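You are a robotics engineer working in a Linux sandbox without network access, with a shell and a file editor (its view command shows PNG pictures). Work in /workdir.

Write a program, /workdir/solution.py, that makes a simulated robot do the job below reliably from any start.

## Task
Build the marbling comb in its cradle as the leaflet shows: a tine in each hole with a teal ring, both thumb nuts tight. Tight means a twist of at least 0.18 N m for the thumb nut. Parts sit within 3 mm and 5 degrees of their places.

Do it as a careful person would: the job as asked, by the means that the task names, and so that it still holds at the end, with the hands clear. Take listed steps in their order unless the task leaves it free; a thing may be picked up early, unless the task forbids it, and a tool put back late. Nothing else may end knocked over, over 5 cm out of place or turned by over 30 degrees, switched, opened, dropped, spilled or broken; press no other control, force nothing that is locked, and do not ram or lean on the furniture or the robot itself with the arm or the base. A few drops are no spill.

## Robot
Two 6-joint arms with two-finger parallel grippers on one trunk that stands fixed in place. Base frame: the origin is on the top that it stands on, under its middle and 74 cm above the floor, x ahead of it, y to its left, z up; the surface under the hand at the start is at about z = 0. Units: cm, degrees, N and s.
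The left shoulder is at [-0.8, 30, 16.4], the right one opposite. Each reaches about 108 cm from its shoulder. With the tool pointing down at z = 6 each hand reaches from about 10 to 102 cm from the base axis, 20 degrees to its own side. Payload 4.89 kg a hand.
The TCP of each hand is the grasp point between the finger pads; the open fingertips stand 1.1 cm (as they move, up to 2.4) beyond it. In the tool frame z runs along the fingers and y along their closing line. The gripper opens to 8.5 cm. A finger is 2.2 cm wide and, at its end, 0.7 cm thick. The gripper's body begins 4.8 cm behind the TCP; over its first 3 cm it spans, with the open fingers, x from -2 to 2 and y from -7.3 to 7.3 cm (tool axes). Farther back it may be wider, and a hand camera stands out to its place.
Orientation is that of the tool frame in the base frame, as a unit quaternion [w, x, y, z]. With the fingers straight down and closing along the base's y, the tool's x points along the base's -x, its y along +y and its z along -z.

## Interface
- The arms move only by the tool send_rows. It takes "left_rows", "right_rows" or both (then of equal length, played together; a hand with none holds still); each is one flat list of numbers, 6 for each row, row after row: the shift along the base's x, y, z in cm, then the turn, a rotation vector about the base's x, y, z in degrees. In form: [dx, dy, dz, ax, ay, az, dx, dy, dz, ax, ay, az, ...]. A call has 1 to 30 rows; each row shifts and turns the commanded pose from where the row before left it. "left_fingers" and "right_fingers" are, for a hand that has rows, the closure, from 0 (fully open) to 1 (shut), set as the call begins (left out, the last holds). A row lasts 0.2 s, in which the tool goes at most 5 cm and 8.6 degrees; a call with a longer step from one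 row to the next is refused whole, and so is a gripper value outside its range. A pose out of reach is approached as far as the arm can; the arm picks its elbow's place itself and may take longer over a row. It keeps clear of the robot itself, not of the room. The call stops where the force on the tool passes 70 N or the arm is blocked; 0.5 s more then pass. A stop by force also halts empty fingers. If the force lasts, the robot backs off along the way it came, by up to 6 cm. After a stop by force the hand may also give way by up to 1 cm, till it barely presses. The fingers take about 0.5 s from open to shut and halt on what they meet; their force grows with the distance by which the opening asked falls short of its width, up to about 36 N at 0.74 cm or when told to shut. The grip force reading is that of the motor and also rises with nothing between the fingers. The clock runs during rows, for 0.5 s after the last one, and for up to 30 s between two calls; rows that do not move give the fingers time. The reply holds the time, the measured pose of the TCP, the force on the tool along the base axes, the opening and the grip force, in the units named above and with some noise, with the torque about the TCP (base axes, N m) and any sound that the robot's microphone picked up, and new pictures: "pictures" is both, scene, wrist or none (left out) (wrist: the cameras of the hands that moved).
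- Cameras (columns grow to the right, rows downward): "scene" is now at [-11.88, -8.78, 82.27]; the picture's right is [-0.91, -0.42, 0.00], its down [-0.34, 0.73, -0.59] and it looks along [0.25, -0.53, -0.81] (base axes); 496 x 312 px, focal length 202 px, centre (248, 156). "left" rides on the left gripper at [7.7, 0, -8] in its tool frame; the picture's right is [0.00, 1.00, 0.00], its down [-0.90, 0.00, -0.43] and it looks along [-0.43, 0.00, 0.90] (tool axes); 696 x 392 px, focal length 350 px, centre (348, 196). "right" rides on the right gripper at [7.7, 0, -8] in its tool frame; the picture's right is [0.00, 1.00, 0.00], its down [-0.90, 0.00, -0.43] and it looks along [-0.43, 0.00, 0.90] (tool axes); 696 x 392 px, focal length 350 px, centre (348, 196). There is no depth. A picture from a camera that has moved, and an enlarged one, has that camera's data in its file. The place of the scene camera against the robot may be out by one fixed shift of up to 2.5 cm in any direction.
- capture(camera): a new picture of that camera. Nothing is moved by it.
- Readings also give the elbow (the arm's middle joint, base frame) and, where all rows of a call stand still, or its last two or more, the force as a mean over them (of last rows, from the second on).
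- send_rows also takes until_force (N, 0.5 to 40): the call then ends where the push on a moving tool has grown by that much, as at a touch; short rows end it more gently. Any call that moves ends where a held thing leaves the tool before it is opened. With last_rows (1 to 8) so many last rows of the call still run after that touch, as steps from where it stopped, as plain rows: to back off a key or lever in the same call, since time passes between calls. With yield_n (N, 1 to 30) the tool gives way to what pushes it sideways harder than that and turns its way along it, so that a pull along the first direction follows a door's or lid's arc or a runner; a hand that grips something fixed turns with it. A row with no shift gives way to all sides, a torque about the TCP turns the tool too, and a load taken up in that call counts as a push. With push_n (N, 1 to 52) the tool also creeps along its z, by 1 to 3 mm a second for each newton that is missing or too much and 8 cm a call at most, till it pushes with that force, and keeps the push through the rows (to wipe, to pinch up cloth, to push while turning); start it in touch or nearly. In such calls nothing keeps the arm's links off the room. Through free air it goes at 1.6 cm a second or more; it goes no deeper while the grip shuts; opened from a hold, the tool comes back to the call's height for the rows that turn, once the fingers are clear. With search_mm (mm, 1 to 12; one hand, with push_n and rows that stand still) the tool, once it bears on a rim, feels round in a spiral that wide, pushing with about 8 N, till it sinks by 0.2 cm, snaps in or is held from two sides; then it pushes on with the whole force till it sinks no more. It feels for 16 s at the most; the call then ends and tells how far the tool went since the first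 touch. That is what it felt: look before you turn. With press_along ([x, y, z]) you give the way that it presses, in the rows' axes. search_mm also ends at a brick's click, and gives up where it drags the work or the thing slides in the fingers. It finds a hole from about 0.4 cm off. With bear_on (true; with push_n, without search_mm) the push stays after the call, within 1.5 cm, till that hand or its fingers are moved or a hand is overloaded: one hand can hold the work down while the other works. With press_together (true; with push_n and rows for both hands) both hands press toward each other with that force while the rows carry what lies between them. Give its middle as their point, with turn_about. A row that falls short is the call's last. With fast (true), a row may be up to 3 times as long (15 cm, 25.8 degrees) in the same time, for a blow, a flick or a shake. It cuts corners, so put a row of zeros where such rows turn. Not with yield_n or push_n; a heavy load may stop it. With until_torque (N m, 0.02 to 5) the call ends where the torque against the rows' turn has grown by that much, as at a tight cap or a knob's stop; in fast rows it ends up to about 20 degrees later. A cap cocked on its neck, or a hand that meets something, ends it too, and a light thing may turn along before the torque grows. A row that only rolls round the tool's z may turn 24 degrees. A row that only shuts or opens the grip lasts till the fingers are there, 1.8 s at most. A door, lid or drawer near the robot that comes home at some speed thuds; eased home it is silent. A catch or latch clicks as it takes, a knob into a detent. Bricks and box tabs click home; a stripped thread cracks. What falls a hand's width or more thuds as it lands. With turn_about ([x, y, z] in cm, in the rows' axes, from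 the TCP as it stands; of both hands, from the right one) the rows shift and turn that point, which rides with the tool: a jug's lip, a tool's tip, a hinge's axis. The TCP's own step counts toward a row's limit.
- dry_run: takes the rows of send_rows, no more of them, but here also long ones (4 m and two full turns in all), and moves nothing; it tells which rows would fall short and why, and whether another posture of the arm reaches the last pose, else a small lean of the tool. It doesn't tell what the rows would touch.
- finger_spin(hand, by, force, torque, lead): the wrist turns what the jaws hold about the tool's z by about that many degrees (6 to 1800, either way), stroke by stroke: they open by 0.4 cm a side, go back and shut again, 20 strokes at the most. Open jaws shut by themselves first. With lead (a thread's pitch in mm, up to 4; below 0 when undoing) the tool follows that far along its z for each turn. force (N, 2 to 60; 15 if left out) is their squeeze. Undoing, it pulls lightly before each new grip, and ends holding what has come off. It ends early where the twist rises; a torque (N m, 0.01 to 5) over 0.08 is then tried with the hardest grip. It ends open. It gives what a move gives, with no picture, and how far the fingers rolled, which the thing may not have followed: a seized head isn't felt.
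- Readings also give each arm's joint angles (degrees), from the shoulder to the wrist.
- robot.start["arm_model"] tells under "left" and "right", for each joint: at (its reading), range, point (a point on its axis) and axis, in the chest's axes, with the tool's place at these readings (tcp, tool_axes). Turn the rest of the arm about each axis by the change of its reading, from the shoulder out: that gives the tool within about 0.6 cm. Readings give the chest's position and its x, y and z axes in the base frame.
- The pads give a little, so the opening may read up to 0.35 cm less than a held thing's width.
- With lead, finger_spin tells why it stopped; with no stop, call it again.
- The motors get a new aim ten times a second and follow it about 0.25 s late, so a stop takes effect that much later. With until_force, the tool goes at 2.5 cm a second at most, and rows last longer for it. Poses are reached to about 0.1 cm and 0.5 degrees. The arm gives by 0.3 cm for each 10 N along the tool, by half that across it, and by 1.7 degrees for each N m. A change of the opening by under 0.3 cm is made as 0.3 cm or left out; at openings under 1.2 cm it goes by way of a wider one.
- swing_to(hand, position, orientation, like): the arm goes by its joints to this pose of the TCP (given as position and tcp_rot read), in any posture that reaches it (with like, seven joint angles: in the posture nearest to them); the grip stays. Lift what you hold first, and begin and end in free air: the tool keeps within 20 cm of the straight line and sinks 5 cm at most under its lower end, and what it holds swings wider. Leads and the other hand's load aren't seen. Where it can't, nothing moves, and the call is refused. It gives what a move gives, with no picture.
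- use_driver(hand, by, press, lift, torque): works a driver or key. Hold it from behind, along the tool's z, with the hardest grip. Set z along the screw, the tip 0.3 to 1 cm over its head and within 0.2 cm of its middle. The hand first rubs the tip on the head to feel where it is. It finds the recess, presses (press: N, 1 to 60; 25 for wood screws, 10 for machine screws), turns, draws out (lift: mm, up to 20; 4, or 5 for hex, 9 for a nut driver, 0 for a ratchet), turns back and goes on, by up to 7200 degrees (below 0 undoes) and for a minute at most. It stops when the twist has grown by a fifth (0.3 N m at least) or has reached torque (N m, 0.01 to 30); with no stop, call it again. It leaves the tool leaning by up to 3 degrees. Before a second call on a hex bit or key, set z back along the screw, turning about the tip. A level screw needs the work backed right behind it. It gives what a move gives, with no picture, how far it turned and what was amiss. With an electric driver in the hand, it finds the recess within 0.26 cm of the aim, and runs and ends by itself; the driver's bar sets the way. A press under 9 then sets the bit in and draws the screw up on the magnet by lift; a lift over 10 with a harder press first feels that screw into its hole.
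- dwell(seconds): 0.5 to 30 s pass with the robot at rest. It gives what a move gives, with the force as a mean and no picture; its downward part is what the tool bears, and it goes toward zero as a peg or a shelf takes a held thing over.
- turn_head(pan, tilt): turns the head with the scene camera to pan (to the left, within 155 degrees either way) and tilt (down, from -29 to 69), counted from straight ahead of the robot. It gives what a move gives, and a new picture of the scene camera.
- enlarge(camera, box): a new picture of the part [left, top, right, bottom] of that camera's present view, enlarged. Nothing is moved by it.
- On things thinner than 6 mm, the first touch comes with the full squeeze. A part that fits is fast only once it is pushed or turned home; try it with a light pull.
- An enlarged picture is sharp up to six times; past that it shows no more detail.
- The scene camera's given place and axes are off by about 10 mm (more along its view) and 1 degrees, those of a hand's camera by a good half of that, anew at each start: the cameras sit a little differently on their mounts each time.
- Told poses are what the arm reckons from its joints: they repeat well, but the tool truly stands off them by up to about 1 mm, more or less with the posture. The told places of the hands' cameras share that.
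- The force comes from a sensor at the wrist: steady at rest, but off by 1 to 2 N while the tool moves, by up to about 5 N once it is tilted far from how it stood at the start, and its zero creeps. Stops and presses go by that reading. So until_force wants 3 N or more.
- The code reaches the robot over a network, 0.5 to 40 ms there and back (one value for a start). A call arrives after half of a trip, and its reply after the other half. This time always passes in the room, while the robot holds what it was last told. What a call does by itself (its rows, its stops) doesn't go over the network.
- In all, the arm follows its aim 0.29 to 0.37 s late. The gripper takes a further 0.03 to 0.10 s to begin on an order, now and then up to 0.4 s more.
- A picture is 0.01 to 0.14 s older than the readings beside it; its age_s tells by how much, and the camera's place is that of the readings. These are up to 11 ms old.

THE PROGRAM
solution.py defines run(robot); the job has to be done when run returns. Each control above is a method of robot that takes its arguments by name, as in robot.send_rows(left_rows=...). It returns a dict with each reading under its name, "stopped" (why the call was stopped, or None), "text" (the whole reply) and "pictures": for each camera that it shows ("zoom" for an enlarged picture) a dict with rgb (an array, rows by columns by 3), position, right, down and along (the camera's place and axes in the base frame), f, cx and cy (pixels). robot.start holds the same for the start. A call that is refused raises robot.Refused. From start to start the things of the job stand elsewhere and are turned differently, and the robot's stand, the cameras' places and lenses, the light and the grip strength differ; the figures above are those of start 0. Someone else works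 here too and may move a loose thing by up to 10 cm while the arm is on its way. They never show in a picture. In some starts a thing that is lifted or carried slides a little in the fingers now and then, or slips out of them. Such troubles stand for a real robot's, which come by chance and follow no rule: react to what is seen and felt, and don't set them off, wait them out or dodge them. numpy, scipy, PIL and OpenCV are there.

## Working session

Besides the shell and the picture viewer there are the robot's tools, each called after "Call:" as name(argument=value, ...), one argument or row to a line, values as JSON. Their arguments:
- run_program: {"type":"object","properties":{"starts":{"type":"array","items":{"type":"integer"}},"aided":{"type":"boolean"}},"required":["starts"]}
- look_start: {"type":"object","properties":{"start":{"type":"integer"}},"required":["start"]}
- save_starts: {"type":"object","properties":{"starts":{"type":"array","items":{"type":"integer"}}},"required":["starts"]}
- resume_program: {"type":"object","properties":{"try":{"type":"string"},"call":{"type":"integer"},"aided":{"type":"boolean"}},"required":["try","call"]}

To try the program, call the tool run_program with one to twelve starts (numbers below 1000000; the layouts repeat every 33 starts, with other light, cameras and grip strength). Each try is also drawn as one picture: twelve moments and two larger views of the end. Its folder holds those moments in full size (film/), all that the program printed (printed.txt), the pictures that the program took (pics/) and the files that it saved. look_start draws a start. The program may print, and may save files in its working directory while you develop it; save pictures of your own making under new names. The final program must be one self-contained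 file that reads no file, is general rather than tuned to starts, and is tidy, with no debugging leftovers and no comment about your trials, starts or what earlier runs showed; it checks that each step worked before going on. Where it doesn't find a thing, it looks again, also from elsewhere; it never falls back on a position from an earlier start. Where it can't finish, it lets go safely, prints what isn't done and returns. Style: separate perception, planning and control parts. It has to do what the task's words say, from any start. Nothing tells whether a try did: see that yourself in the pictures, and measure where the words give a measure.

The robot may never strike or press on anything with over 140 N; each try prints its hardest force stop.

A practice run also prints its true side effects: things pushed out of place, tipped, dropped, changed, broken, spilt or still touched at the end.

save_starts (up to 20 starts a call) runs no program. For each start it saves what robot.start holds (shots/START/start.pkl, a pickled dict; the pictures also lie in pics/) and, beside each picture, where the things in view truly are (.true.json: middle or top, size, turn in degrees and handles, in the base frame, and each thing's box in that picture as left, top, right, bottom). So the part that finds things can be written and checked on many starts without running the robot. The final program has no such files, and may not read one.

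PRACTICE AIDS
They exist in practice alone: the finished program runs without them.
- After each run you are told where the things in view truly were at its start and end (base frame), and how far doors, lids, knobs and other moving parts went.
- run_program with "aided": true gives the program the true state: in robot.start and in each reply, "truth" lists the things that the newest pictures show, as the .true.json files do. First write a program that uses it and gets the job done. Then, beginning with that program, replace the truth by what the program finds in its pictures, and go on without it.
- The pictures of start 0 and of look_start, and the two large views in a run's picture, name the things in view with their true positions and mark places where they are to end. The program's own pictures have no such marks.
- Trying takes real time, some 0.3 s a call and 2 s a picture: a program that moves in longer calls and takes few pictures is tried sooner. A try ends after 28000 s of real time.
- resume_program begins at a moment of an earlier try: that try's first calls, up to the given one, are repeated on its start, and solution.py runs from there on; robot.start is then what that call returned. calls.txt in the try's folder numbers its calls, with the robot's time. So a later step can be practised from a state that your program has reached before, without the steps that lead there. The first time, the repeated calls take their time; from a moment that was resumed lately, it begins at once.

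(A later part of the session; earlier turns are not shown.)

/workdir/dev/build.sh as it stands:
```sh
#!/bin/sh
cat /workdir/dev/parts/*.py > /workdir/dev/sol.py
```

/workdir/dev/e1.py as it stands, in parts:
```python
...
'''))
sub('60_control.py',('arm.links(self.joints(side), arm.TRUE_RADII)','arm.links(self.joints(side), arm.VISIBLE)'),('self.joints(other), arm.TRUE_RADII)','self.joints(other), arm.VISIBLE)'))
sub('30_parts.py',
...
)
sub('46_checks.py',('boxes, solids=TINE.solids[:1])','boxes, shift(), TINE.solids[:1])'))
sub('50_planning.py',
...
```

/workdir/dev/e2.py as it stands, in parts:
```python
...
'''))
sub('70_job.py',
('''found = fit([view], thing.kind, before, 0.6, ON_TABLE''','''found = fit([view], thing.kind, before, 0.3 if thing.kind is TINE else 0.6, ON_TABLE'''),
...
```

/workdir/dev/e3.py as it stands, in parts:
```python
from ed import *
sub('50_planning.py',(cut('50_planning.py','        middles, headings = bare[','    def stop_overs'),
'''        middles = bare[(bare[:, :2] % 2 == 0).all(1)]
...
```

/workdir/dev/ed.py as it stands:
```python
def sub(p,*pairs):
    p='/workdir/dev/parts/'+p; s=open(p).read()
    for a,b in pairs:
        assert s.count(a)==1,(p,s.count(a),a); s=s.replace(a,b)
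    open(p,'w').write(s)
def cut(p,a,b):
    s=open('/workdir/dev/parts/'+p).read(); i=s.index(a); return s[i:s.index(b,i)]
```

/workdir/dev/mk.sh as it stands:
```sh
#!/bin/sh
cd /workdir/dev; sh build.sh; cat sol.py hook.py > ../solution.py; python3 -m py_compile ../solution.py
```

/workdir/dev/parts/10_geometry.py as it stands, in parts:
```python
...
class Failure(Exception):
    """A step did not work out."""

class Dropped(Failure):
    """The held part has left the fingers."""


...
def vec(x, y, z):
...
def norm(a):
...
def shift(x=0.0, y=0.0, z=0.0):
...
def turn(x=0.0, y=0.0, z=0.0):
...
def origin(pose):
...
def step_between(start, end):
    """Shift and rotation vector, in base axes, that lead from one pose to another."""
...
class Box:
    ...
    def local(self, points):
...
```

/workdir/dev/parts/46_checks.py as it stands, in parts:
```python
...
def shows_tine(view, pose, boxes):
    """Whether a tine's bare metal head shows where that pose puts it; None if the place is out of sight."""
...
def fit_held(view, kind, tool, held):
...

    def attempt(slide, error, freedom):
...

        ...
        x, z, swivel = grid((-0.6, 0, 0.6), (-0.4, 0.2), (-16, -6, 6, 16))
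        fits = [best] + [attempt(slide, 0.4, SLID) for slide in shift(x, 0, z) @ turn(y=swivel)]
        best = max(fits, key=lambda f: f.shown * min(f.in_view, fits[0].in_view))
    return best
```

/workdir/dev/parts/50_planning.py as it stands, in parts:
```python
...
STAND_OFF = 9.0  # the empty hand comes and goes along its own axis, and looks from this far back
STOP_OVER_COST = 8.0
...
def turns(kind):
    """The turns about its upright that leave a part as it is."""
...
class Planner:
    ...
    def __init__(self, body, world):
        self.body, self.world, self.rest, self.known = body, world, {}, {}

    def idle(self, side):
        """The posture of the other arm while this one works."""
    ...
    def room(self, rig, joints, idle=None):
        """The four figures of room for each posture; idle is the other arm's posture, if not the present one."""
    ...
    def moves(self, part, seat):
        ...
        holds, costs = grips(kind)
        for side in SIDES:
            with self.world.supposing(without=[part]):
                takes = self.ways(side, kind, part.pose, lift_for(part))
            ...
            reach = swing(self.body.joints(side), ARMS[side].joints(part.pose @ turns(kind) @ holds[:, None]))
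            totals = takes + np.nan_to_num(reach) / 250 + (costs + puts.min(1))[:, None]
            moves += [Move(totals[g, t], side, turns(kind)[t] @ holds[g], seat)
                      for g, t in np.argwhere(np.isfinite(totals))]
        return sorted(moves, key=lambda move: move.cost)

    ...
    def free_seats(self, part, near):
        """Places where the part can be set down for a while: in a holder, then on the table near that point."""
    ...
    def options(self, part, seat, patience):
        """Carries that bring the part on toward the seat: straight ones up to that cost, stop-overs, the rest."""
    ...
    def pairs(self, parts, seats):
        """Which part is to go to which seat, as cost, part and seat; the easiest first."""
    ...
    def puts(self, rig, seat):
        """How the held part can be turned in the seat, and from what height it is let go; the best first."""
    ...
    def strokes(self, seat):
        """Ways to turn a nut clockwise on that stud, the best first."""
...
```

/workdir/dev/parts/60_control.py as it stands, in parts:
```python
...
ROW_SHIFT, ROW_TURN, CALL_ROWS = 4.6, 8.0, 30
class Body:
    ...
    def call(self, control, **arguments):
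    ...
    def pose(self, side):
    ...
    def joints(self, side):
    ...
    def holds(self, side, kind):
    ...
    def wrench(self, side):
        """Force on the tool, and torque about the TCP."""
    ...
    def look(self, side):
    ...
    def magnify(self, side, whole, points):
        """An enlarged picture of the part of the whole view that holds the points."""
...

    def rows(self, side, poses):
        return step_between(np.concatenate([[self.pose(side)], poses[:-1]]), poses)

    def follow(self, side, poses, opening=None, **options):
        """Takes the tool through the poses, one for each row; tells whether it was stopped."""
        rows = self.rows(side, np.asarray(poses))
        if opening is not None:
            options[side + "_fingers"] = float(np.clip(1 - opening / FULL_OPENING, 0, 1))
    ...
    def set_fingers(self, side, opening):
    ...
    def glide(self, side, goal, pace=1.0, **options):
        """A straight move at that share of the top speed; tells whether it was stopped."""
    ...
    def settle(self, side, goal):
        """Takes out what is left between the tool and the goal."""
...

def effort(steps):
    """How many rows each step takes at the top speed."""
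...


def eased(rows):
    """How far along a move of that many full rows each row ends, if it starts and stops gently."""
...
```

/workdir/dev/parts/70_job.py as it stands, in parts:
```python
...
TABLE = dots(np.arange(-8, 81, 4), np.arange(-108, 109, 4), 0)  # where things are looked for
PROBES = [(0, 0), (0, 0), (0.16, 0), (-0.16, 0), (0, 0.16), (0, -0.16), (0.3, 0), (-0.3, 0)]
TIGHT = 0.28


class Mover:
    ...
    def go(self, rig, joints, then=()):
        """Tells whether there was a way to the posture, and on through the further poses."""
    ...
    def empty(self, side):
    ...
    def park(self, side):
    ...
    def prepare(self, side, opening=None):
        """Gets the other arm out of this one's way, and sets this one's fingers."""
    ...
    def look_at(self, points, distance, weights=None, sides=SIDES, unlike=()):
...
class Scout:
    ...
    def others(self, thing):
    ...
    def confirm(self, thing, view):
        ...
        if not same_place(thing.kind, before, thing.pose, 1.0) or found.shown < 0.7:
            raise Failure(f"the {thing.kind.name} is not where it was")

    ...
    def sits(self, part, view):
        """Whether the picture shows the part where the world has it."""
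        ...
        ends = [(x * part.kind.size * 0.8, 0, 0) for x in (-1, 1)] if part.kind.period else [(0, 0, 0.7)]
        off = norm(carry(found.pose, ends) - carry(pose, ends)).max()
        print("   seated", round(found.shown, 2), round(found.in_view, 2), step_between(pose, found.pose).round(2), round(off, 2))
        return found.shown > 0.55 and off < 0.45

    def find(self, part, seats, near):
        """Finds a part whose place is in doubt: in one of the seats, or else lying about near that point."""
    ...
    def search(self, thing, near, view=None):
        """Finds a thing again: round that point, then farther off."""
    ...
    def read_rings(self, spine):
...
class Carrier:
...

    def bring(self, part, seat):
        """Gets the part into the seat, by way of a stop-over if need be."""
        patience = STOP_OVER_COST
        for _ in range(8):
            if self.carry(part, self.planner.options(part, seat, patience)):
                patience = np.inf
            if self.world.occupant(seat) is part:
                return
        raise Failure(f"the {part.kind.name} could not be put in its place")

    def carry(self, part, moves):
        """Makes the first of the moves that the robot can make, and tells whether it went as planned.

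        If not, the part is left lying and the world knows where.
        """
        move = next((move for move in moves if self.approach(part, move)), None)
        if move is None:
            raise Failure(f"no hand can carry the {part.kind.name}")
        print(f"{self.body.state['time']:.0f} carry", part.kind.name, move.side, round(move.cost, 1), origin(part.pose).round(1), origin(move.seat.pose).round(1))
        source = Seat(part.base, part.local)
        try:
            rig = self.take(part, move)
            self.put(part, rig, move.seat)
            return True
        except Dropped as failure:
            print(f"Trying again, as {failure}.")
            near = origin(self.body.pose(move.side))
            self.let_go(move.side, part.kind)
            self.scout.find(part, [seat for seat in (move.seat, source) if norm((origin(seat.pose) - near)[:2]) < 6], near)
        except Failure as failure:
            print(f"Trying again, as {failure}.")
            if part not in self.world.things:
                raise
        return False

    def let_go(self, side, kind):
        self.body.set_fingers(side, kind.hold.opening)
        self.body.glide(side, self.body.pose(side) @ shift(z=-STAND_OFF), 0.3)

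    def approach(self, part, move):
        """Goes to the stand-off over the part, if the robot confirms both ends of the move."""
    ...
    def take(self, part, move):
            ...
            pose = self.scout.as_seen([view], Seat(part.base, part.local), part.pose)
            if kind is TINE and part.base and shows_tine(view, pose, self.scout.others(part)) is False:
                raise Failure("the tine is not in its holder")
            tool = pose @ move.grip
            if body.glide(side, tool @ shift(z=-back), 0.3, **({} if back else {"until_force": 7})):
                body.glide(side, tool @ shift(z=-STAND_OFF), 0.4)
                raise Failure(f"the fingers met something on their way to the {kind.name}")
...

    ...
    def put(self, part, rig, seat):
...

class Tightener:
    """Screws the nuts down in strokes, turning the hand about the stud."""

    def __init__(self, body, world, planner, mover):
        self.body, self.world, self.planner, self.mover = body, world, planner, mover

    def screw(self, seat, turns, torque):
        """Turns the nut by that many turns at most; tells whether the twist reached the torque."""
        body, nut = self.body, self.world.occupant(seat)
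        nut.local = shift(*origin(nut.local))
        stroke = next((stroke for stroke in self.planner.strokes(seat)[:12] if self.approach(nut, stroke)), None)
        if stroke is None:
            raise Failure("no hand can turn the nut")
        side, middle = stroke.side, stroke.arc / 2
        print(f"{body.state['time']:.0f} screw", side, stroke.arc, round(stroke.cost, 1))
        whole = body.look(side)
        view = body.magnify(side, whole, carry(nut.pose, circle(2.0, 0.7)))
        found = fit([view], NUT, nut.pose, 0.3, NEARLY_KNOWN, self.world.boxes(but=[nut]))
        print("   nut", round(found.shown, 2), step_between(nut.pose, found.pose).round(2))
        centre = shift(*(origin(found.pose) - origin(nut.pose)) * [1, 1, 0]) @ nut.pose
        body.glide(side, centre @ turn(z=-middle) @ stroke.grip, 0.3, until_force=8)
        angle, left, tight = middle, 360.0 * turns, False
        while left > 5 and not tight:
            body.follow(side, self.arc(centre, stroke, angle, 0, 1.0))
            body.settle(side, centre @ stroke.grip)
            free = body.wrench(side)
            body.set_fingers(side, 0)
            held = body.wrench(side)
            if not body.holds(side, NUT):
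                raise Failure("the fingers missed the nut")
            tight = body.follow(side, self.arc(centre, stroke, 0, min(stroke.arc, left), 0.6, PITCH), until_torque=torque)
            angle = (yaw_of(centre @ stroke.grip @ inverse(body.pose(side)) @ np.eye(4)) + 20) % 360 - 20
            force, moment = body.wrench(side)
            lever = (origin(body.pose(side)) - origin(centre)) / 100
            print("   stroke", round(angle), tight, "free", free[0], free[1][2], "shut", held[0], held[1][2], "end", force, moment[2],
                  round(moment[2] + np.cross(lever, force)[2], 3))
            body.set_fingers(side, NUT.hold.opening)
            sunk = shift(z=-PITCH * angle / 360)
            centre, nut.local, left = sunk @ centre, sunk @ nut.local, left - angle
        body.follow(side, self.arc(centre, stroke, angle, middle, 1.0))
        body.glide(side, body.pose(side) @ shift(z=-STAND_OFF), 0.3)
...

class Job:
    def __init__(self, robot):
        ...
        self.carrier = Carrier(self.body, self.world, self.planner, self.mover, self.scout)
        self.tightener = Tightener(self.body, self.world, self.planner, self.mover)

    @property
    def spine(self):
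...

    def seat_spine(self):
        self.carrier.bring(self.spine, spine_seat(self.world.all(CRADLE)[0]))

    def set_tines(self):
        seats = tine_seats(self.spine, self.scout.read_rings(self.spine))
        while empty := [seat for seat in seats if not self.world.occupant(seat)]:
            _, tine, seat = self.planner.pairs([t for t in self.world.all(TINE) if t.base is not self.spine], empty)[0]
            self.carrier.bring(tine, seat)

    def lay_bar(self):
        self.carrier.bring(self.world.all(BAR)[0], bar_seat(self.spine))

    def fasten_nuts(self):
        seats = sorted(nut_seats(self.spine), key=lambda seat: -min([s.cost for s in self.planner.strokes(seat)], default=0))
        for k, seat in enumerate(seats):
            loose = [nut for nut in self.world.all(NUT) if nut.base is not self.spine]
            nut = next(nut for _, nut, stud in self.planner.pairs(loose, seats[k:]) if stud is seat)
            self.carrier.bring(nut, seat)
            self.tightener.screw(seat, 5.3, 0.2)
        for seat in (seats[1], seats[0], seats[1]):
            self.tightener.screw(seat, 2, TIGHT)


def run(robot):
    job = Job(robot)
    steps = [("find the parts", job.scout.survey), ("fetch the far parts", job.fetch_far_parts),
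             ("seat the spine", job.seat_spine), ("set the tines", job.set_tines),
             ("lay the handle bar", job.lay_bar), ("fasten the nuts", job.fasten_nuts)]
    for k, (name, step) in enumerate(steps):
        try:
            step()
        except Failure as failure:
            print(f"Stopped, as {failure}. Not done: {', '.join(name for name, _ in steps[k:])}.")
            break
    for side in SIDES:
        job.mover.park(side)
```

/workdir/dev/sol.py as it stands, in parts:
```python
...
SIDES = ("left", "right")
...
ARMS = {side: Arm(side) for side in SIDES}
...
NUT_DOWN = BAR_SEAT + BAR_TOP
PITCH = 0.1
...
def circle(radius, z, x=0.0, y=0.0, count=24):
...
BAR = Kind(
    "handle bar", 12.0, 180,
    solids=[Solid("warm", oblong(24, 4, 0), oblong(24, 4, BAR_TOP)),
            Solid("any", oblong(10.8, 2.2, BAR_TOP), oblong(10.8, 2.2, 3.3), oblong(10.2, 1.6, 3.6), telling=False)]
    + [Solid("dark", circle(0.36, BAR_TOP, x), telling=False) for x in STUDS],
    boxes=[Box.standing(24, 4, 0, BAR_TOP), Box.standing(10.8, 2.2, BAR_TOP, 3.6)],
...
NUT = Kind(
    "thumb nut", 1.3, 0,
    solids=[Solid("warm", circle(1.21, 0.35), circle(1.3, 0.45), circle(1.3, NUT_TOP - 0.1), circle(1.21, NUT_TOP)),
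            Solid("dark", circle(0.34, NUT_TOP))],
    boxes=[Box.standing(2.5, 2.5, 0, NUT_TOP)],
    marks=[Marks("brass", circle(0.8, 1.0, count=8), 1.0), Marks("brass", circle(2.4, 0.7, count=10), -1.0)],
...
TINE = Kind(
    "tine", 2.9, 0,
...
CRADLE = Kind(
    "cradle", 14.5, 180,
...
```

View /workdir/pics/m.png

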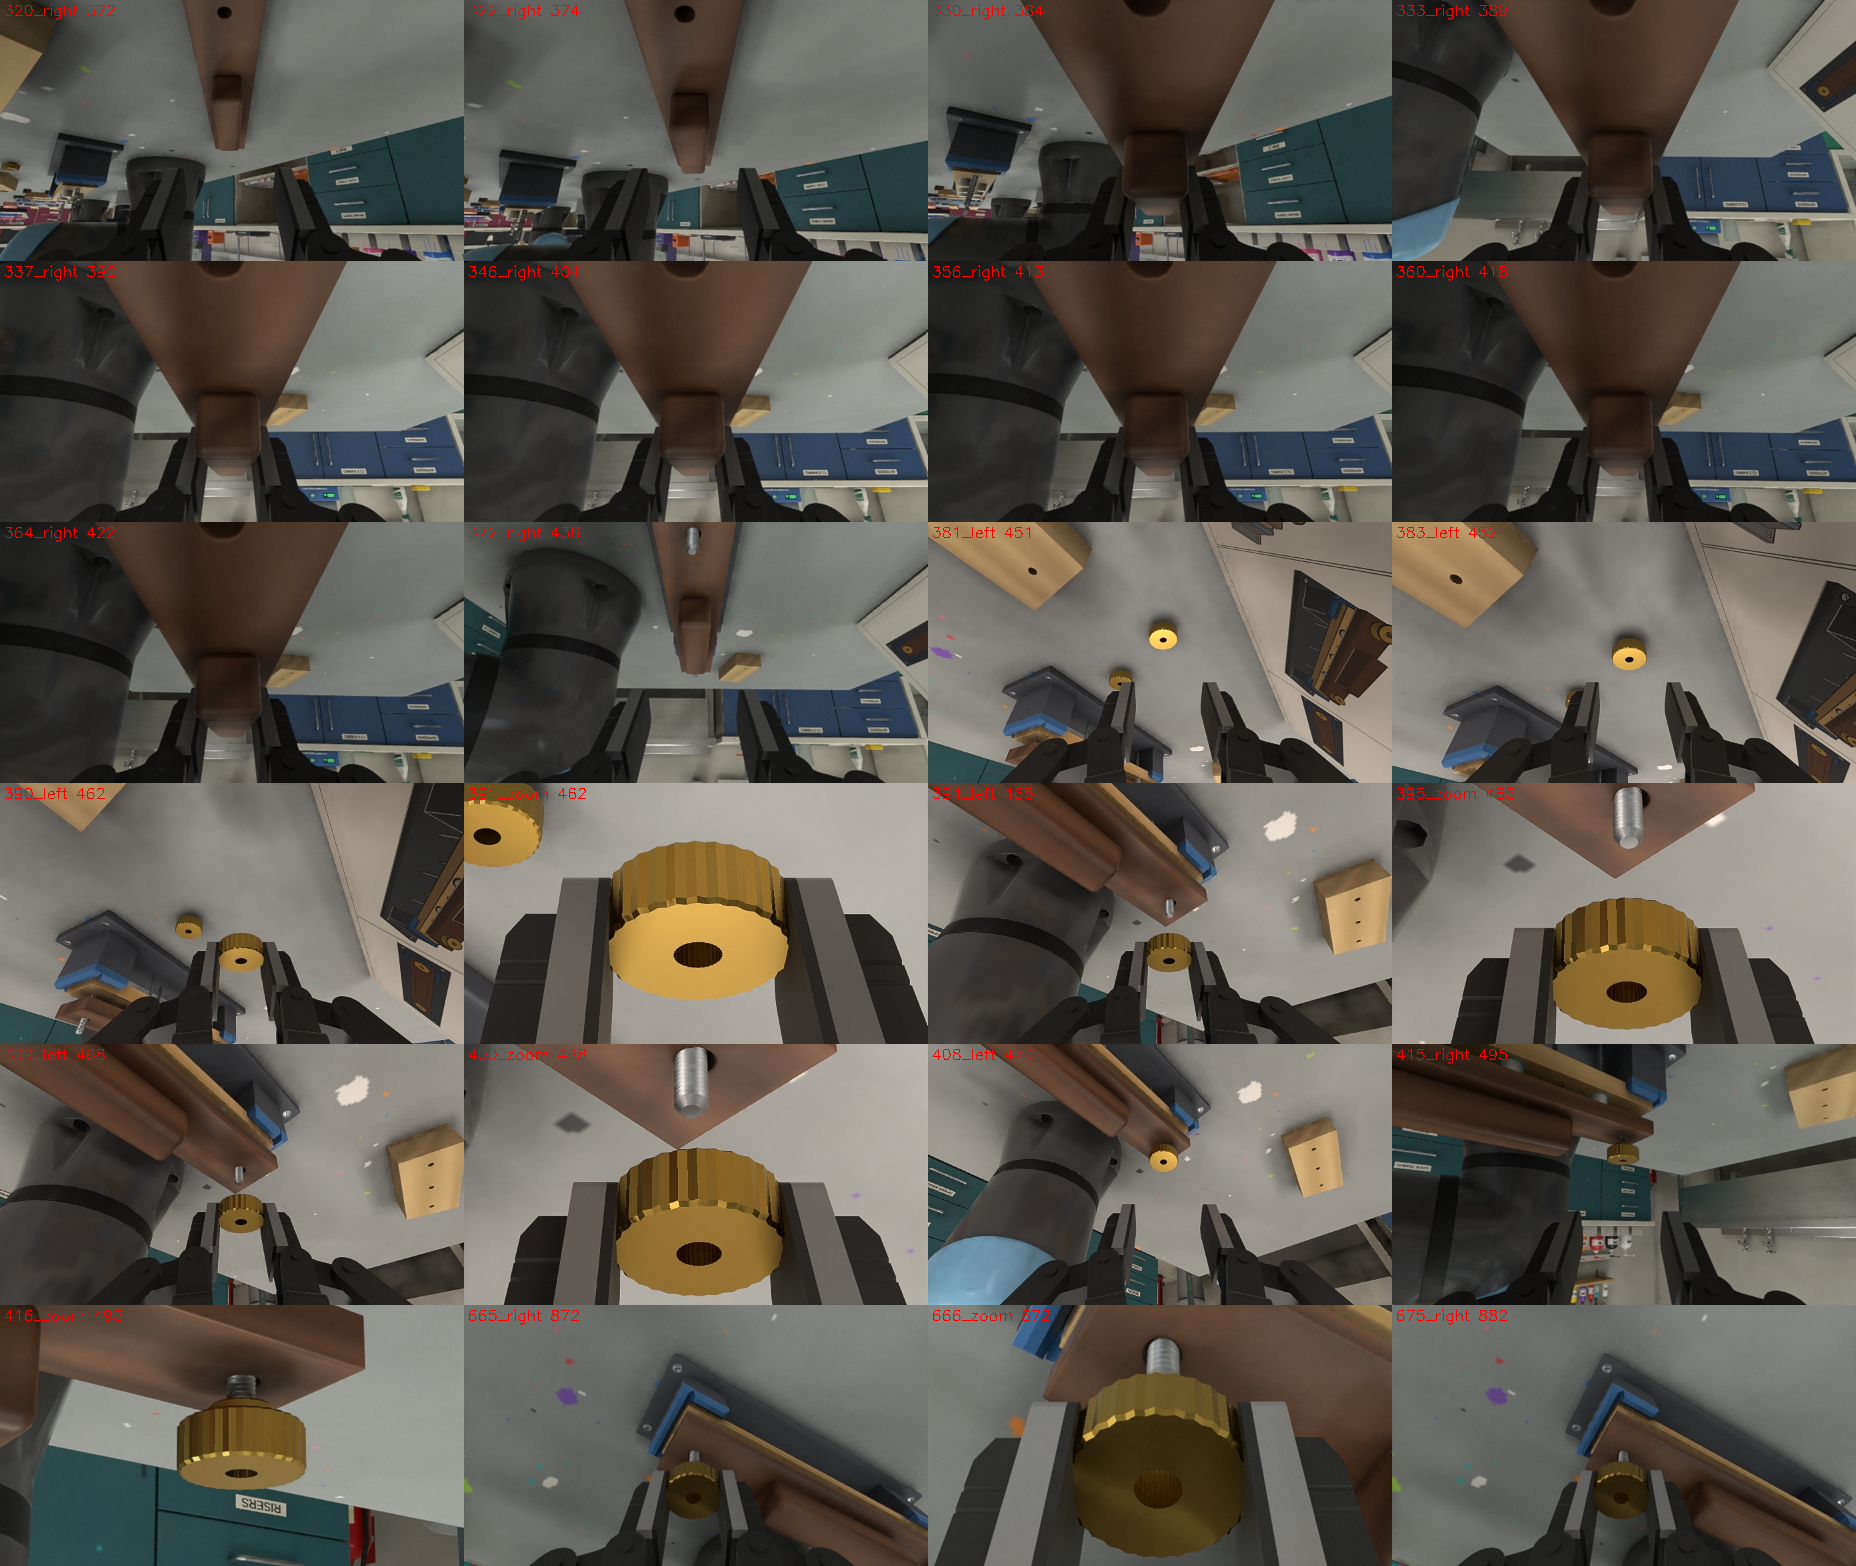

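```bash
cd /workdir/dev; cat > e4.py <<'E'
from ed import *
# control
sub('60_control.py',
('''    def rows(self, side, poses):
        return step_between(np.concatenate([[self.pose(side)], poses[:-1]]), poses)

    def follow(self, side, poses, opening=None, **options):
        """Takes the tool through the poses, one for each row; tells whether it was stopped."""
        rows = self.rows(side, np.asarray(poses))
''','''    def rows(self, side, poses, start=None):
        return step_between(np.concatenate([[self.pose(side) if start is None else start], poses[:-1]]), poses)

    def follow(self, side, poses, opening=None, start=None, **options):
        """Takes the tool through the poses, one for each row; tells whether it was stopped.

        The rows lead on from where the tool is, or from the start that it was last sent to.
        """
        rows = self.rows(side, np.asarray(poses), start)
'''),
('''def effort(steps):''','''class Crank:
    """A hand at a nut, that turns clockwise about the nut's axis and sinks with its thread."""

    def __init__(self, body, stroke, nut, centre):
        self.body, self.side, self.grip, self.arc = body, stroke.side, stroke.grip, stroke.arc
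        self.nut, self.centre, self.angle, self.shut = nut, centre, stroke.arc / 2, False

    def tool(self, angle):
        return shift(*self.centre, self.nut.pose[2, 3]) @ turn(z=-angle) @ self.grip

    def turn_to(self, angle, **options):
        """Tells whether the turn was stopped."""
        start, pace = self.angle, 0.6 if self.shut else 1.0
        angles = start + (angle - start) * eased(abs(angle - start) / ROW_TURN / pace)
        sinking = np.minimum(PITCH * (angles - start) / 360, self.nut.local[2, 3] - NUT_DOWN) * self.shut
        stopped = self.body.follow(self.side, shift(z=-sinking) @ self.tool(angles), start=self.tool(start), **options)
        left = step_between(self.body.pose(self.side), self.tool(angle))[5] if stopped else 0.0
        self.angle = angle + left
        self.nut.local = shift(z=-np.interp(self.angle, angles, sinking) * self.shut) @ self.nut.local
        return stopped

    def take_hold(self):
        self.turn_to(0)
        self.body.settle(self.side, self.tool(0))
        self.body.set_fingers(self.side, 0)
        self.shut = True
        if not self.body.holds(self.side, NUT):
            raise Failure("the fingers missed the nut")

    def let_go(self):
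        self.body.set_fingers(self.side, NUT.hold.opening)
        self.shut = False

    def twist(self, readings=1):
        """The torque about the nut's axis that the wrist feels, with the sensor's own offset."""
        twists = []
        for count in range(readings):
            if count:
                self.body.call("dwell", seconds=0.5)
            force, torque = self.body.wrench(self.side)
            lever = (origin(self.body.pose(self.side)) - vec(*self.centre, 0)) / 100
            twists.append(torque[2] + np.cross(lever, force)[2])
        return np.mean(twists)


def effort(steps):'''))

sub('46_checks.py',
('''        fits = [best] + [attempt(slide, 0.4, SLID) for slide in shift(x, 0, z) @ turn(y=swivel)]
        best = max(fits, key=lambda f: f.shown * min(f.in_view, fits[0].in_view))
''','''        fits = [best] + [attempt(slide, 0.4, SLID) for slide in shift(x, 0, z) @ turn(y=swivel)]
        best = max(fits, key=lambda f: (f.shown + 0.08 * (f is fits[0])) * min(f.in_view, fits[0].in_view))
'''))

J='70_job.py'
sub(J,
('''PROBES = [(0, 0), (0, 0), (0.16, 0), (-0.16, 0), (0, 0.16), (0, -0.16), (0.3, 0), (-0.3, 0)]
TIGHT = 0.28
''','''PROBES = 0.16 * np.array([(0, 0), (1, 0), (-1, 0), (0, 1), (0, -1), (2, 0), (-2, 0), (1, 1), (-1, -1), (1, -1), (-1, 1),
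                          (3, 0), (-3, 0)])  # where a part is offered, in turn: along the pads and across them
RUN_DOWN = NUT_DOWN + 0.7 * PITCH  # so far a nut turns freely
WANTED_TWIST, PROVEN_TWIST = 0.36, 0.26  # a nut is turned up to the one, and is tight if it bears the other
'''),
('''        off = norm(carry(found.pose, ends) - carry(pose, ends)).max()
        print("   seated", round(found.shown, 2), round(found.in_view, 2), step_between(pose, found.pose).round(2), round(off, 2))
        return found.shown > 0.55 and off < 0.45
''','''        off = carry(found.pose, ends) - carry(pose, ends)
        print("   seated", round(found.shown, 2), round(found.in_view, 2), step_between(pose, found.pose).round(2), off.round(2).ravel())
        return found.shown > 0.55 and norm(off).max() < 0.75 and np.abs(off[:, 2]).max() < 0.4

    def inspect(self, parts):
        """Looks whether the parts are all in their seats; one that is not is searched for."""
        points, poses = np.concatenate([carry(part.pose, part.kind.solids[0].corners) for part in parts]), []
        for _ in range(3):
            view = self.mover.look_at(points, 26, unlike=poses)
            poses.append(self.body.pose(view.side))
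            parts = [part for part in parts if not self.sits(part, view)]
            if not parts:
                return
        self.search(parts[0], origin(parts[0].pose))
        raise Failure(f"a {parts[0].kind.name} was not in its place")
'''),
(cut(J,'''    def bring(self, part, seat):''','''    def let_go(self, side, kind):'''),
'''    def bring(self, part, seat):
        """Gets the part into the seat, by way of a stop-over if need be."""
        patience = STOP_OVER_COST
        for _ in range(8):
            if self.world.occupant(seat) is part:
                return
            if self.carry(part, self.planner.options(part, seat, patience)):
                patience = np.inf
        raise Failure(f"the {part.kind.name} could not be put in its place")

    def carry(self, part, moves):
        """Makes the first of the moves that the robot can make, and tells whether it went as planned.

        If not, the part is left lying and the world knows where.
        """
        move = next((move for move in moves if self.approach(part, move)), None)
        if move is None:
            raise Failure(f"no hand can carry the {part.kind.name}")
        print(f"{self.body.state['time']:.0f} carry", part.kind.name, move.side, round(move.cost, 1), origin(part.pose).round(1), origin(move.seat.pose).round(1))
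        seats, rig = [move.seat, Seat(part.base, part.local)], None
        try:
            rig = self.take(part, move)
            self.put(part, rig, move.seat)
            return True
        except Failure as failure:
            print(f"Trying again, as {failure}.")
            if not isinstance(failure, (Dropped, Moved)):
                self.planner.failed.append((part, move))
        if part not in self.world.things and rig and self.body.holds(move.side, part.kind):
            self.put_away(part, rig)
        if part not in self.world.things:
            near = origin(self.body.pose(move.side))
            self.let_go(move.side, part.kind)
            self.scout.find(part, [seat for seat in seats if seat.base and norm((origin(seat.pose) - near)[:2]) < 6], near)
        return False

    def put_away(self, part, rig):
        """Sets the held part down in a free place."""
        for seat in self.planner.free_seats(part, origin(self.body.pose(rig.side))):
            try:
                if part not in self.world.things and self.planner.puts(rig, seat):
                    self.put(part, rig, seat)
            except Dropped:
                return
            except Failure as failure:
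                print(f"Trying elsewhere, as {failure}.")
        if part not in self.world.things:
            self.body.glide(rig.side, self.body.pose(rig.side) @ shift(z=0) + 0, 0.1, until_force=5)

'''),
('''            if kind is TINE and part.base and shows_tine(view, pose, self.scout.others(part)) is False:
                raise Failure("the tine is not in its holder")
''','''            if kind is TINE and part.base and shows_tine(view, pose, self.scout.others(part)) is False:
                body.glide(side, body.pose(side) @ shift(z=back - 5.0), 0.3)
                self.scout.find(part, [Seat(part.base, part.local)], origin(pose))
                raise Failure("the tine did not show in its holder")
'''),
('''            raise Failure(f"the {thing.kind.name} is not where it was")''','''            raise Moved(f"the {thing.kind.name} is not where it was")'''),
(cut(J,'class Tightener:','class Job:'),'''class Tightener:
    """Screws the nuts down in strokes, turning the hand about the stud."""

    def __init__(self, body, world, planner, mover):
        self.body, self.world, self.planner, self.mover = body, world, planner, mover

    def approach(self, nut, stroke):
        self.mover.prepare(stroke.side, NUT.hold.opening)
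        angles = stroke.arc * np.array([4, 3, 2, 1, 0, 2, 4, 5, 6, 7, 8]) / 8
        tools = shift(*origin(nut.pose)) @ turn(z=-angles) @ stroke.grip
        return self.mover.go(self.mover.empty(stroke.side), ARMS[stroke.side].joints(tools[0] @ shift(z=-STAND_OFF)), tools)

    @contextmanager
    def at(self, seat):
        """Brings a hand to the nut on that stud, and takes it away again afterwards."""
        body, nut = self.body, self.world.occupant(seat)
        stroke = next((stroke for stroke in self.planner.strokes(seat)[:12] if self.approach(nut, stroke)), None)
        if stroke is None:
            raise Failure("no hand can turn the nut")
        side = stroke.side
        print(f"{body.state['time']:.0f} screw", side, stroke.arc, round(stroke.cost, 1))
        view = body.magnify(side, body.look(side), carry(nut.pose, circle(2.0, 0.7)))
        found = fit([view], NUT, nut.pose, 0.3, NEARLY_KNOWN, self.world.boxes(but=[nut]))
        print("   nut", round(found.shown, 2), step_between(nut.pose, found.pose).round(2))
        crank = Crank(body, stroke, nut, origin(found.pose if found.shown > 0.6 else nut.pose)[:2])
        try:
            if body.glide(side, crank.tool(crank.angle), 0.3, until_force=8):
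                raise Failure("the fingers met something on their way to the nut")
            yield crank
        finally:
            crank.let_go()
            crank.turn_to(stroke.arc / 2)
            body.glide(side, body.pose(side) @ shift(z=-STAND_OFF), 0.3)

    def run_down(self, seat):
        """Spins the nut down to just over the bar."""
        with self.at(seat) as crank:
            while (left := (crank.nut.local[2, 3] - RUN_DOWN) / PITCH * 360) > 20:
                crank.take_hold()
                if crank.turn_to(min(crank.arc, left), until_torque=0.3):
                    return
                print("   stroke", round(crank.angle), self.body.wrench(crank.side)[0], round(crank.twist(), 2))
                crank.let_go()

    def tighten(self, seat):
        """Turns the nut on in small steps, feeling its twist at rest after each."""
        with self.at(seat) as crank:
            arc = min(crank.arc, 90)
            idle, wanted = self.idle_twist(crank, arc), WANTED_TWIST
            for _ in range(int(7 * 360 / arc)):
                crank.take_hold()
                twists = [0.0]
                while crank.angle < arc and twists[-1] < wanted:
                    if crank.turn_to(min(crank.angle + (3 if twists[-1] > 0.1 else 6), arc)):
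                        raise Failure("the hand was stopped as it turned the nut")
                    twists.append(crank.twist() - idle(crank.angle))
                loaded = crank.twist(4) if twists[-1] >= wanted else -np.inf
                force = self.body.wrench(crank.side)[0]
                crank.let_go()
                proven = loaded - crank.twist(4 if twists[-1] >= wanted else 1)
                print("   steps", np.round(twists, 2), force, round(proven, 2))
                if proven >= PROVEN_TWIST:
                    return
                if max(twists) > PROVEN_TWIST:
                    wanted = max(wanted - 0.03, PROVEN_TWIST)
        raise Failure("the nut does not get tight")

    @staticmethod
    def idle_twist(crank, arc):
        """What the wrist's sensor reads along the stroke with the fingers open."""
        angles, twists = np.linspace(0, arc, 9), []
        for angle in angles:
            crank.turn_to(angle)
            twists.append(crank.twist())
        print("   idle", np.round(twists, 2))
        return np.polynomial.Polynomial.fit(angles[1:], twists[1:], 2)


'''),
(cut(J,'    def seat_spine(self):','    for side in SIDES:\n        job.mover.park(side)'),
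'''    def seat_spine(self):
        self.carrier.bring(self.spine, spine_seat(self.world.all(CRADLE)[0]))

    def set_tines(self):
        self.holes = self.holes or self.scout.read_rings(self.spine)
        seats = tine_seats(self.spine, self.holes)
        if len(seats) > len(self.world.all(TINE)):
            raise Failure("there are more rings than tines")
        while empty := [seat for seat in seats if not self.world.occupant(seat)]:
            _, tine, seat = self.planner.pairs([t for t in self.world.all(TINE) if t.base is not self.spine], empty)[0]
            self.carrier.bring(tine, seat)
        self.scout.inspect([self.world.occupant(seat) for seat in seats])

    def lay_bar(self):
        self.carrier.bring(self.world.all(BAR)[0], bar_seat(self.spine))

    def studs(self):
        """The nuts' seats, first the one at which a hand has the least room."""
        return sorted(nut_seats(self.spine), key=lambda seat: -min([s.cost for s in self.planner.strokes(seat)], default=0))

    def start_nuts(self):
        while empty := [seat for seat in self.studs() if not self.world.occupant(seat)]:
            loose = [nut for nut in self.world.all(NUT) if nut.base is not self.spine]
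            self.carrier.bring(next(nut for _, nut, seat in self.planner.pairs(loose, empty) if seat is empty[0]), empty[0])
            self.tightener.run_down(empty[0])

    def tighten_nuts(self):
        """The first nut is tried once more, as the second may settle the bar under it."""
        hard, easy = self.studs()
        for seat in (easy, hard, easy):
            self.tightener.tighten(seat)
        self.scout.inspect(self.world.all(BAR) + self.world.all(NUT))

    def steps(self):
        return {"find the parts": self.scout.survey, "fetch the far parts": self.fetch_far_parts,
                "seat the spine": self.seat_spine, "set the tines": self.set_tines, "lay the handle bar": self.lay_bar,
                "start the nuts": self.start_nuts, "tighten the nuts": self.tighten_nuts}

    def clear_hands(self):
        for side in SIDES * 2:
            try:
                self.mover.park(side)
            except Failure as failure:
                print(f"The {side} arm is not at rest, as {failure}.")


def succeeds(step, attempts=3):
    for _ in range(attempts):
        try:
            step()
            return True
        except Failure as failure:
            print(f"A step failed, as {failure}.")
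    return False


def run(robot):
    job = Job(robot)
    left = job.steps()
    for name, step in job.steps().items():
        if not succeeds(step):
            break
        del left[name]
'''),
('''    for side in SIDES:
        job.mover.park(side)''','''    job.clear_hands()
    print(f"Not done: {', '.join(left)}." if left else "The comb is built and both nuts are tight.")
'''),
('''        self.tightener = Tightener(self.body, self.world, self.planner, self.mover)
''','''        self.tightener = Tightener(self.body, self.world, self.planner, self.mover)
        self.holes = None
'''),
('''            self.body.glide(rig.side, self.body.pose(rig.side) @ shift(z=0) + 0, 0.1, until_force=5)
''','''            tool = self.body.pose(rig.side)
            self.body.glide(rig.side, shift(z=-tool[2, 3]) @ tool, 0.1, until_force=5)
'''))
sub('10_geometry.py',('''class Dropped(Failure):''','''class Moved(Failure):
    """A thing is no longer where it was seen."""


class Dropped(Failure):'''))
sub('50_planning.py',
('''        self.body, self.world, self.rest, self.known = body, world, {}, {}
''','''        self.body, self.world, self.rest, self.known = body, world, {}, {}
        self.failed = []  # parts, and moves that did not work out with them
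'''),
('''            totals = takes + np.nan_to_num(reach) / 250 + (costs + puts.min(1))[:, None]
''','''            totals = takes + np.nan_to_num(reach) / 250 + (costs + puts.min(1))[:, None]
            for failed in [move for tried, move in self.failed if tried is part and move.side == side]:
                totals += 1.5 * (norm(step_between(failed.grip, turns(kind) @ holds[:, None])[..., 3:]) < 25)
'''))
E
python3 e4.py; sh mk.sh; python3 -c "import sol"
```

```text
(no output)
```

```bash
cd /workdir/dev; cat > e5.py <<'E'
from ed import *
sub('60_control.py',('''        left = step_between(self.body.pose(self.side), self.tool(angle))[5] if stopped else 0.0
        self.angle = angle + left
''','''        reached = self.arc / 2 + step_between(self.body.pose(self.side), self.tool(self.arc / 2))[5]
        self.angle = reached if stopped else angle
'''))
E
python3 e5.py; sh mk.sh
```

```text
(no output)
```

Call:
run_program(
  starts=[2,0,23,4,5,9],
)

```text
start 2: the program ran to its end; ended at 318 s after 230 calls; force stops 0; side effects: none; picture: runs/029_start2/film.png
truly, at the start (base frame, cm): comb spine middle [27.7, -20.9, 2.4], turned -19.0 degrees; comb tine middle [29.5, -1.1, 3.3], turned -126.0 degrees; comb tine middle [30.4, -71.4, 3.3], turned -76.0 degrees; comb tine middle [31.5, -75.3, 3.3], turned -76.0 degrees; comb tine middle [32.7, -79.1, 3.3], turned -76.0 degrees; comb handle bar middle [17.2, -59.6, 1.8], turned -24.0 degrees; thumb nut middle [49.1, -12.3, 0.7], turned 134.0 degrees; thumb nut middle [35.8, -54.7, 0.7], turned -70.0 degrees; tine holder middle [31.6, -75.3, 1.4], turned -74.0 degrees; tine holder middle [27.0, -4.2, 1.4], turned -128.0 degrees; walnut bow tie middle [34.0, 9.5, 0.7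], turned 8.0 degrees; walnut bow tie middle [28.5, 9.5, 0.7], turned 3.0 degrees; walnut bow tie middle [23.0, 9.5, 0.7], turned -6.0 degrees; walnut bow tie middle [17.5, 9.5, 0.7], turned 4.0 degrees; short frame bar middle [23.0, 19.1, 0.9], turned -3.0 degrees
truly, at the end (base frame, cm): comb spine middle [27.7, -20.9, 2.4], turned -19.0 degrees; comb tine middle [29.5, -1.1, 3.3], turned -126.0 degrees; comb tine middle [27.0, -4.2, 3.3], turned -126.0 degrees; comb tine middle [24.5, -7.3, 3.3], turned -126.0 degrees; comb tine middle [38.4, -11.7, 0.4], turned -14.0 degrees; comb tine middle [34.0, -13.7, 0.4], turned -1.0 degrees; comb tine middle [38.8, -34.6, 0.4], turned 3.0 degrees; comb handle bar middle [32.2, -38.3, 1.8], turned -75.0 degrees; thumb nut middle [49.1, -12.3, 0.7], turned 134.0 degrees; thumb nut middle [35.8, -54.7, 0.7], turned -70.0 degrees; frame leaflet middle [51.9, 45.0, 13.3], turned -90.0 degrees; short frame bar middle [23.0, 27.1, 0.9], turned 3.0 degrees; walnut bow tie middle [34.0, 9.5, 0.7], turned 8.0 degrees; short frame bar middle [23.0, 19.1, 0.9], turned -3.0 degrees; walnut bow tie middle [28.5, 9.5, 0.7], turned 3.0 degrees
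[134] Trying again, as the tine was not found again.
[165] A step failed, as no hand can carry the tine.
[228] Trying again, as the tine was not found again.
[228] A step failed, as no hand can carry the tine.
[228] A step failed, as no hand can carry the tine.
[230] Not done: fetch the far parts, seat the spine, set the tines, lay the handle bar, start the nuts, tighten the nuts.
[230] END 317.7 cpu 77

start 0: the program ran to its end; ended at 291 s after 175 calls; force stops 0; side effects: none; picture: runs/029_start0/film.png
truly, at the start (base frame, cm): comb spine middle [26.2, -26.3, 2.4], turned 168.0 degrees; comb tine middle [33.4, -75.9, 3.3], turned -83.0 degrees; comb tine middle [33.9, -79.9, 3.3], turned -83.0 degrees; comb handle bar middle [21.6, -65.6, 1.8], turned -2.0 degrees; thumb nut middle [35.7, -46.0, 0.7], turned -63.0 degrees; comb leaflet middle [55.9, -42.9, 13.3], turned -84.0 degrees; tine holder middle [34.0, -79.9, 1.4], turned -81.0 degrees
truly, at the end (base frame, cm): comb spine middle [26.2, -26.3, 2.4], turned 168.0 degrees; comb tine middle [22.5, -6.5, 3.3], turned -125.0 degrees; comb tine middle [20.1, -9.7, 3.3], turned -125.0 degrees; comb tine middle [17.7, -12.9, 3.3], turned -125.0 degrees; comb tine middle [26.0, -18.7, 0.4], turned -121.0 degrees; comb handle bar middle [30.2, -48.1, 1.8], turned -90.0 degrees; thumb nut middle [35.7, -46.0, 0.7], turned -63.0 degrees; frame leaflet middle [51.9, 40.0, 13.3], turned -90.0 degrees; walnut bow tie middle [34.0, 4.5, 0.7], turned 8.0 degrees
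[52] A step failed, as not all parts were found.
[173] A step failed, as no hand can carry the tine.
[173] A step failed, as no hand can carry the tine.
[173] A step failed, as no hand can carry the tine.
[175] Not done: fetch the far parts, seat the spine, set the tines, lay the handle bar, start the nuts, tighten the nuts.
[175] END 291.3 cpu 71

start 23: the program ran to its end; ended at 890 s after 641 calls; force stops 0; side effects: none; picture: runs/029_start23/film.png
truly, at the start (base frame, cm): comb spine middle [32.2, 29.8, 2.4], turned -39.0 degrees; comb tine middle [39.8, 47.7, 3.3], turned -121.0 degrees; comb tine middle [37.6, 44.3, 3.3], turned -121.0 degrees; comb tine middle [35.5, 41.0, 3.3], turned -121.0 degrees; comb handle bar middle [20.6, 9.8, 1.8], turned 16.0 degrees; thumb nut middle [55.8, 34.9, 0.7], turned -155.0 degrees; comb leaflet middle [40.9, 0.4, 13.3], turned -130.0 degrees; tine holder middle [37.6, 44.4, 1.4], turned -123.0 degrees; walnut bow tie middle [47.4, 58.0, 0.7], turned -41.0 degrees; walnut bow tie middle [51.3, 54.1, 0.7], turned -51.0 degrees; walnut bow tie middle [55.1, 50.2, 0.7], turned -42.0 degrees; short frame bar middle [58.1, 60.9, 0.9], turned -48.0 degrees; walnut bow tie middle [59.0, 46.3, 0.7], turned -37.0 degrees
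truly, at the end (base frame, cm): comb spine middle [13.8, 20.1, 7.2], turned 45.0 degrees; comb handle bar middle [13.8, 20.1, 9.0], turned 45.0 degrees; thumb nut middle [21.1, 27.4, 9.7], turned -38.0 degrees; comb leaflet middle [40.9, 0.4, 13.3], turned -130.0 degrees
[244] Trying again, as the tine does not go into its place.
[605] A step failed, as no hand can turn the nut.
[617] A step failed, as no hand can turn the nut.
[629] A step failed, as no hand can turn the nut.
[641] A step failed, as no hand can turn the nut.
[641] Not done: tighten the nuts.
[641] END 881.6 cpu 132

start 4: the program ran to its end; ended at 1052 s after 754 calls; force stops 0; side effects: none; picture: runs/029_start4/film.png
truly, at the start (base frame, cm): comb spine middle [27.0, -16.1, 2.4], turned 14.0 degrees; comb tine middle [21.1, 1.7, 3.3], turned -84.0 degrees; comb tine middle [21.4, -2.3, 3.3], turned -84.0 degrees; comb tine middle [21.7, -6.3, 3.3], turned -84.0 degrees; comb tine middle [20.5, -62.8, 3.3], turned -67.0 degrees; comb handle bar middle [53.1, -68.4, 1.8], turned -123.0 degrees; thumb nut middle [31.5, -1.7, 0.7], turned -112.0 degrees; thumb nut middle [31.0, -53.9, 0.7], turned 147.0 degrees; comb leaflet middle [53.2, -27.2, 13.3], turned -96.0 degrees; tine holder middle [21.4, -2.3, 1.4], turned -86.0 degrees; walnut bow tie middle [34.0, 14.5, 0.7], turned 8.0 degrees; tine holder middle [22.2, -66.4, 1.4], turned -65.0 degrees; walnut bow tie middle [28.5, 14.5, 0.7], turned 3.0 degrees
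truly, at the end (base frame, cm): comb spine middle [20.5, -36.0, 7.2], turned -90.0 degrees; comb tine middle [19.6, -40.5, 4.3], turned -34.0 degrees; comb tine middle [19.5, -34.6, 4.3], turned -72.0 degrees; comb tine middle [19.6, -28.6, 4.3], turned -54.0 degrees; comb handle bar middle [20.5, -35.9, 9.5], turned 90.0 degrees; thumb nut middle [20.5, -25.6, 9.0], turned 98.0 degrees; thumb nut middle [20.5, -46.4, 10.3], turned 140.0 degrees; frame leaflet middle [51.9, 50.0, 13.3], turned -90.0 degrees; walnut bow tie middle [34.0, 14.5, 0.7], turned 8.0 degrees; walnut bow tie middle [28.5, 14.5, 0.7], turned 3.0 degrees
[341] A step failed, as no hand can turn the nut.
[662] A step failed, as no hand can turn the nut.
[708] A step failed, as no hand can turn the nut.
[754] A step failed, as no hand can turn the nut.
[754] Not done: tighten the nuts.
[754] END 1051.5 cpu 73

start 5: the program ran to its end; ended at 155 s after 83 calls; force stops 0; side effects: none; picture: runs/029_start5/film.png
truly, at the start (base frame, cm): comb spine middle [26.4, -23.3, 2.4], turned -10.0 degrees; comb tine middle [34.9, -69.3, 3.3], turned -111.0 degrees; comb tine middle [33.5, -73.1, 3.3], turned -111.0 degrees; comb tine middle [32.2, -76.9, 3.3], turned -111.0 degrees; comb handle bar middle [35.3, -41.3, 1.8], turned -87.0 degrees; thumb nut middle [33.3, -6.4, 0.7], turned -69.0 degrees; thumb nut middle [29.3, -57.0, 0.7], turned 161.0 degrees; tine holder middle [23.9, -9.7, 1.4], turned -101.0 degrees; walnut bow tie middle [34.0, 9.5, 0.7], turned 8.0 degrees; tine holder middle [33.5, -73.1, 1.4], turned -109.0 degrees; walnut bow tie middle [28.5, 9.5, 0.7], turned 3.0 degrees; walnut bow tie middle [17.5, 9.5, 0.7], turned 4.0 degrees; short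 frame bar middle [23.0, 19.1, 0.9], turned -3.0 degrees
truly, at the end (base frame, cm): comb spine middle [26.4, -23.3, 2.4], turned -10.0 degrees; comb tine middle [24.7, -5.8, 3.3], turned -99.0 degrees; comb tine middle [24.0, -9.8, 3.3], turned -99.0 degrees; comb tine middle [23.2, -13.7, 3.3], turned -99.0 degrees; comb tine middle [28.0, -32.4, 0.4], turned 179.0 degrees; comb handle bar middle [35.3, -41.3, 1.8], turned -87.0 degrees; thumb nut middle [33.3, -6.4, 0.7], turned -69.0 degrees; thumb nut middle [29.3, -57.0, 0.7], turned 161.0 degrees; frame leaflet middle [51.9, 45.0, 13.3], turned -90.0 degrees
[81] A step failed, as no hand can carry the tine.
[81] A step failed, as no hand can carry the tine.
[81] A step failed, as no hand can carry the tine.
[83] Not done: fetch the far parts, seat the spine, set the tines, lay the handle bar, start the nuts, tighten the nuts.
[83] END 154.7 cpu 45

start 9: the program ran to its end; ended at 279 s after 182 calls; force stops 0; side effects: none; picture: runs/029_start9/film.png
truly, at the start (base frame, cm): comb spine middle [14.1, -22.6, 2.4], turned 30.0 degrees; comb tine middle [12.3, -73.2, 3.3], turned -72.0 degrees; comb tine middle [13.5, -77.0, 3.3], turned -72.0 degrees; comb tine middle [15.0, -80.8, 3.3], turned -72.0 degrees; comb handle bar middle [27.0, -59.1, 1.8], turned -148.0 degrees; thumb nut middle [30.4, -36.4, 0.7], turned -126.0 degrees; thumb nut middle [22.0, -74.8, 0.7], turned 68.0 degrees; tine holder middle [25.2, -5.8, 1.4], turned -115.0 degrees; tine holder middle [13.6, -77.0, 1.4], turned -70.0 degrees; walnut bow tie middle [17.5, 9.5, 0.7], turned 4.0 degrees; short frame bar middle [23.0, 19.1, 0.9], turned -3.0 degrees
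truly, at the end (base frame, cm): comb spine middle [14.1, -22.6, 2.4], turned 30.0 degrees; comb tine middle [26.9, -2.3, 3.3], turned -113.0 degrees; comb tine middle [25.2, -5.9, 3.3], turned -113.0 degrees; comb tine middle [23.5, -9.5, 3.3], turned -113.0 degrees; comb tine middle [27.1, -23.9, 0.4], turned -150.0 degrees; comb tine middle [36.6, -40.2, 0.4], turned -165.0 degrees; comb tine middle [30.6, -19.7, 0.4], turned 31.0 degrees; comb handle bar middle [27.0, -59.1, 1.8], turned -148.0 degrees; thumb nut middle [30.4, -36.4, 0.7], turned -126.0 degrees; thumb nut middle [31.9, -29.8, 0.7], turned 71.0 degrees; frame leaflet middle [51.9, 45.0, 13.3], turned -90.0 degrees; short frame bar middle [23.0, 27.1, 0.9], turned 3.0 degrees; walnut bow tie middle [34.0, 9.5, 0.7], turned 8.0 degrees; short frame bar middle [23.0, 19.1, 0.9], turned -3.0 degrees; walnut bow tie middle [28.5, 9.5, 0.7], turned 3.0 degrees
[180] A step failed, as no hand can carry the tine.
[180] A step failed, as no hand can carry the tine.
[180] A step failed, as no hand can carry the tine.
[182] Not done: fetch the far parts, seat the spine, set the tines, lay the handle bar, start the nuts, tighten the nuts.
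[182] END 279.0 cpu 52
```

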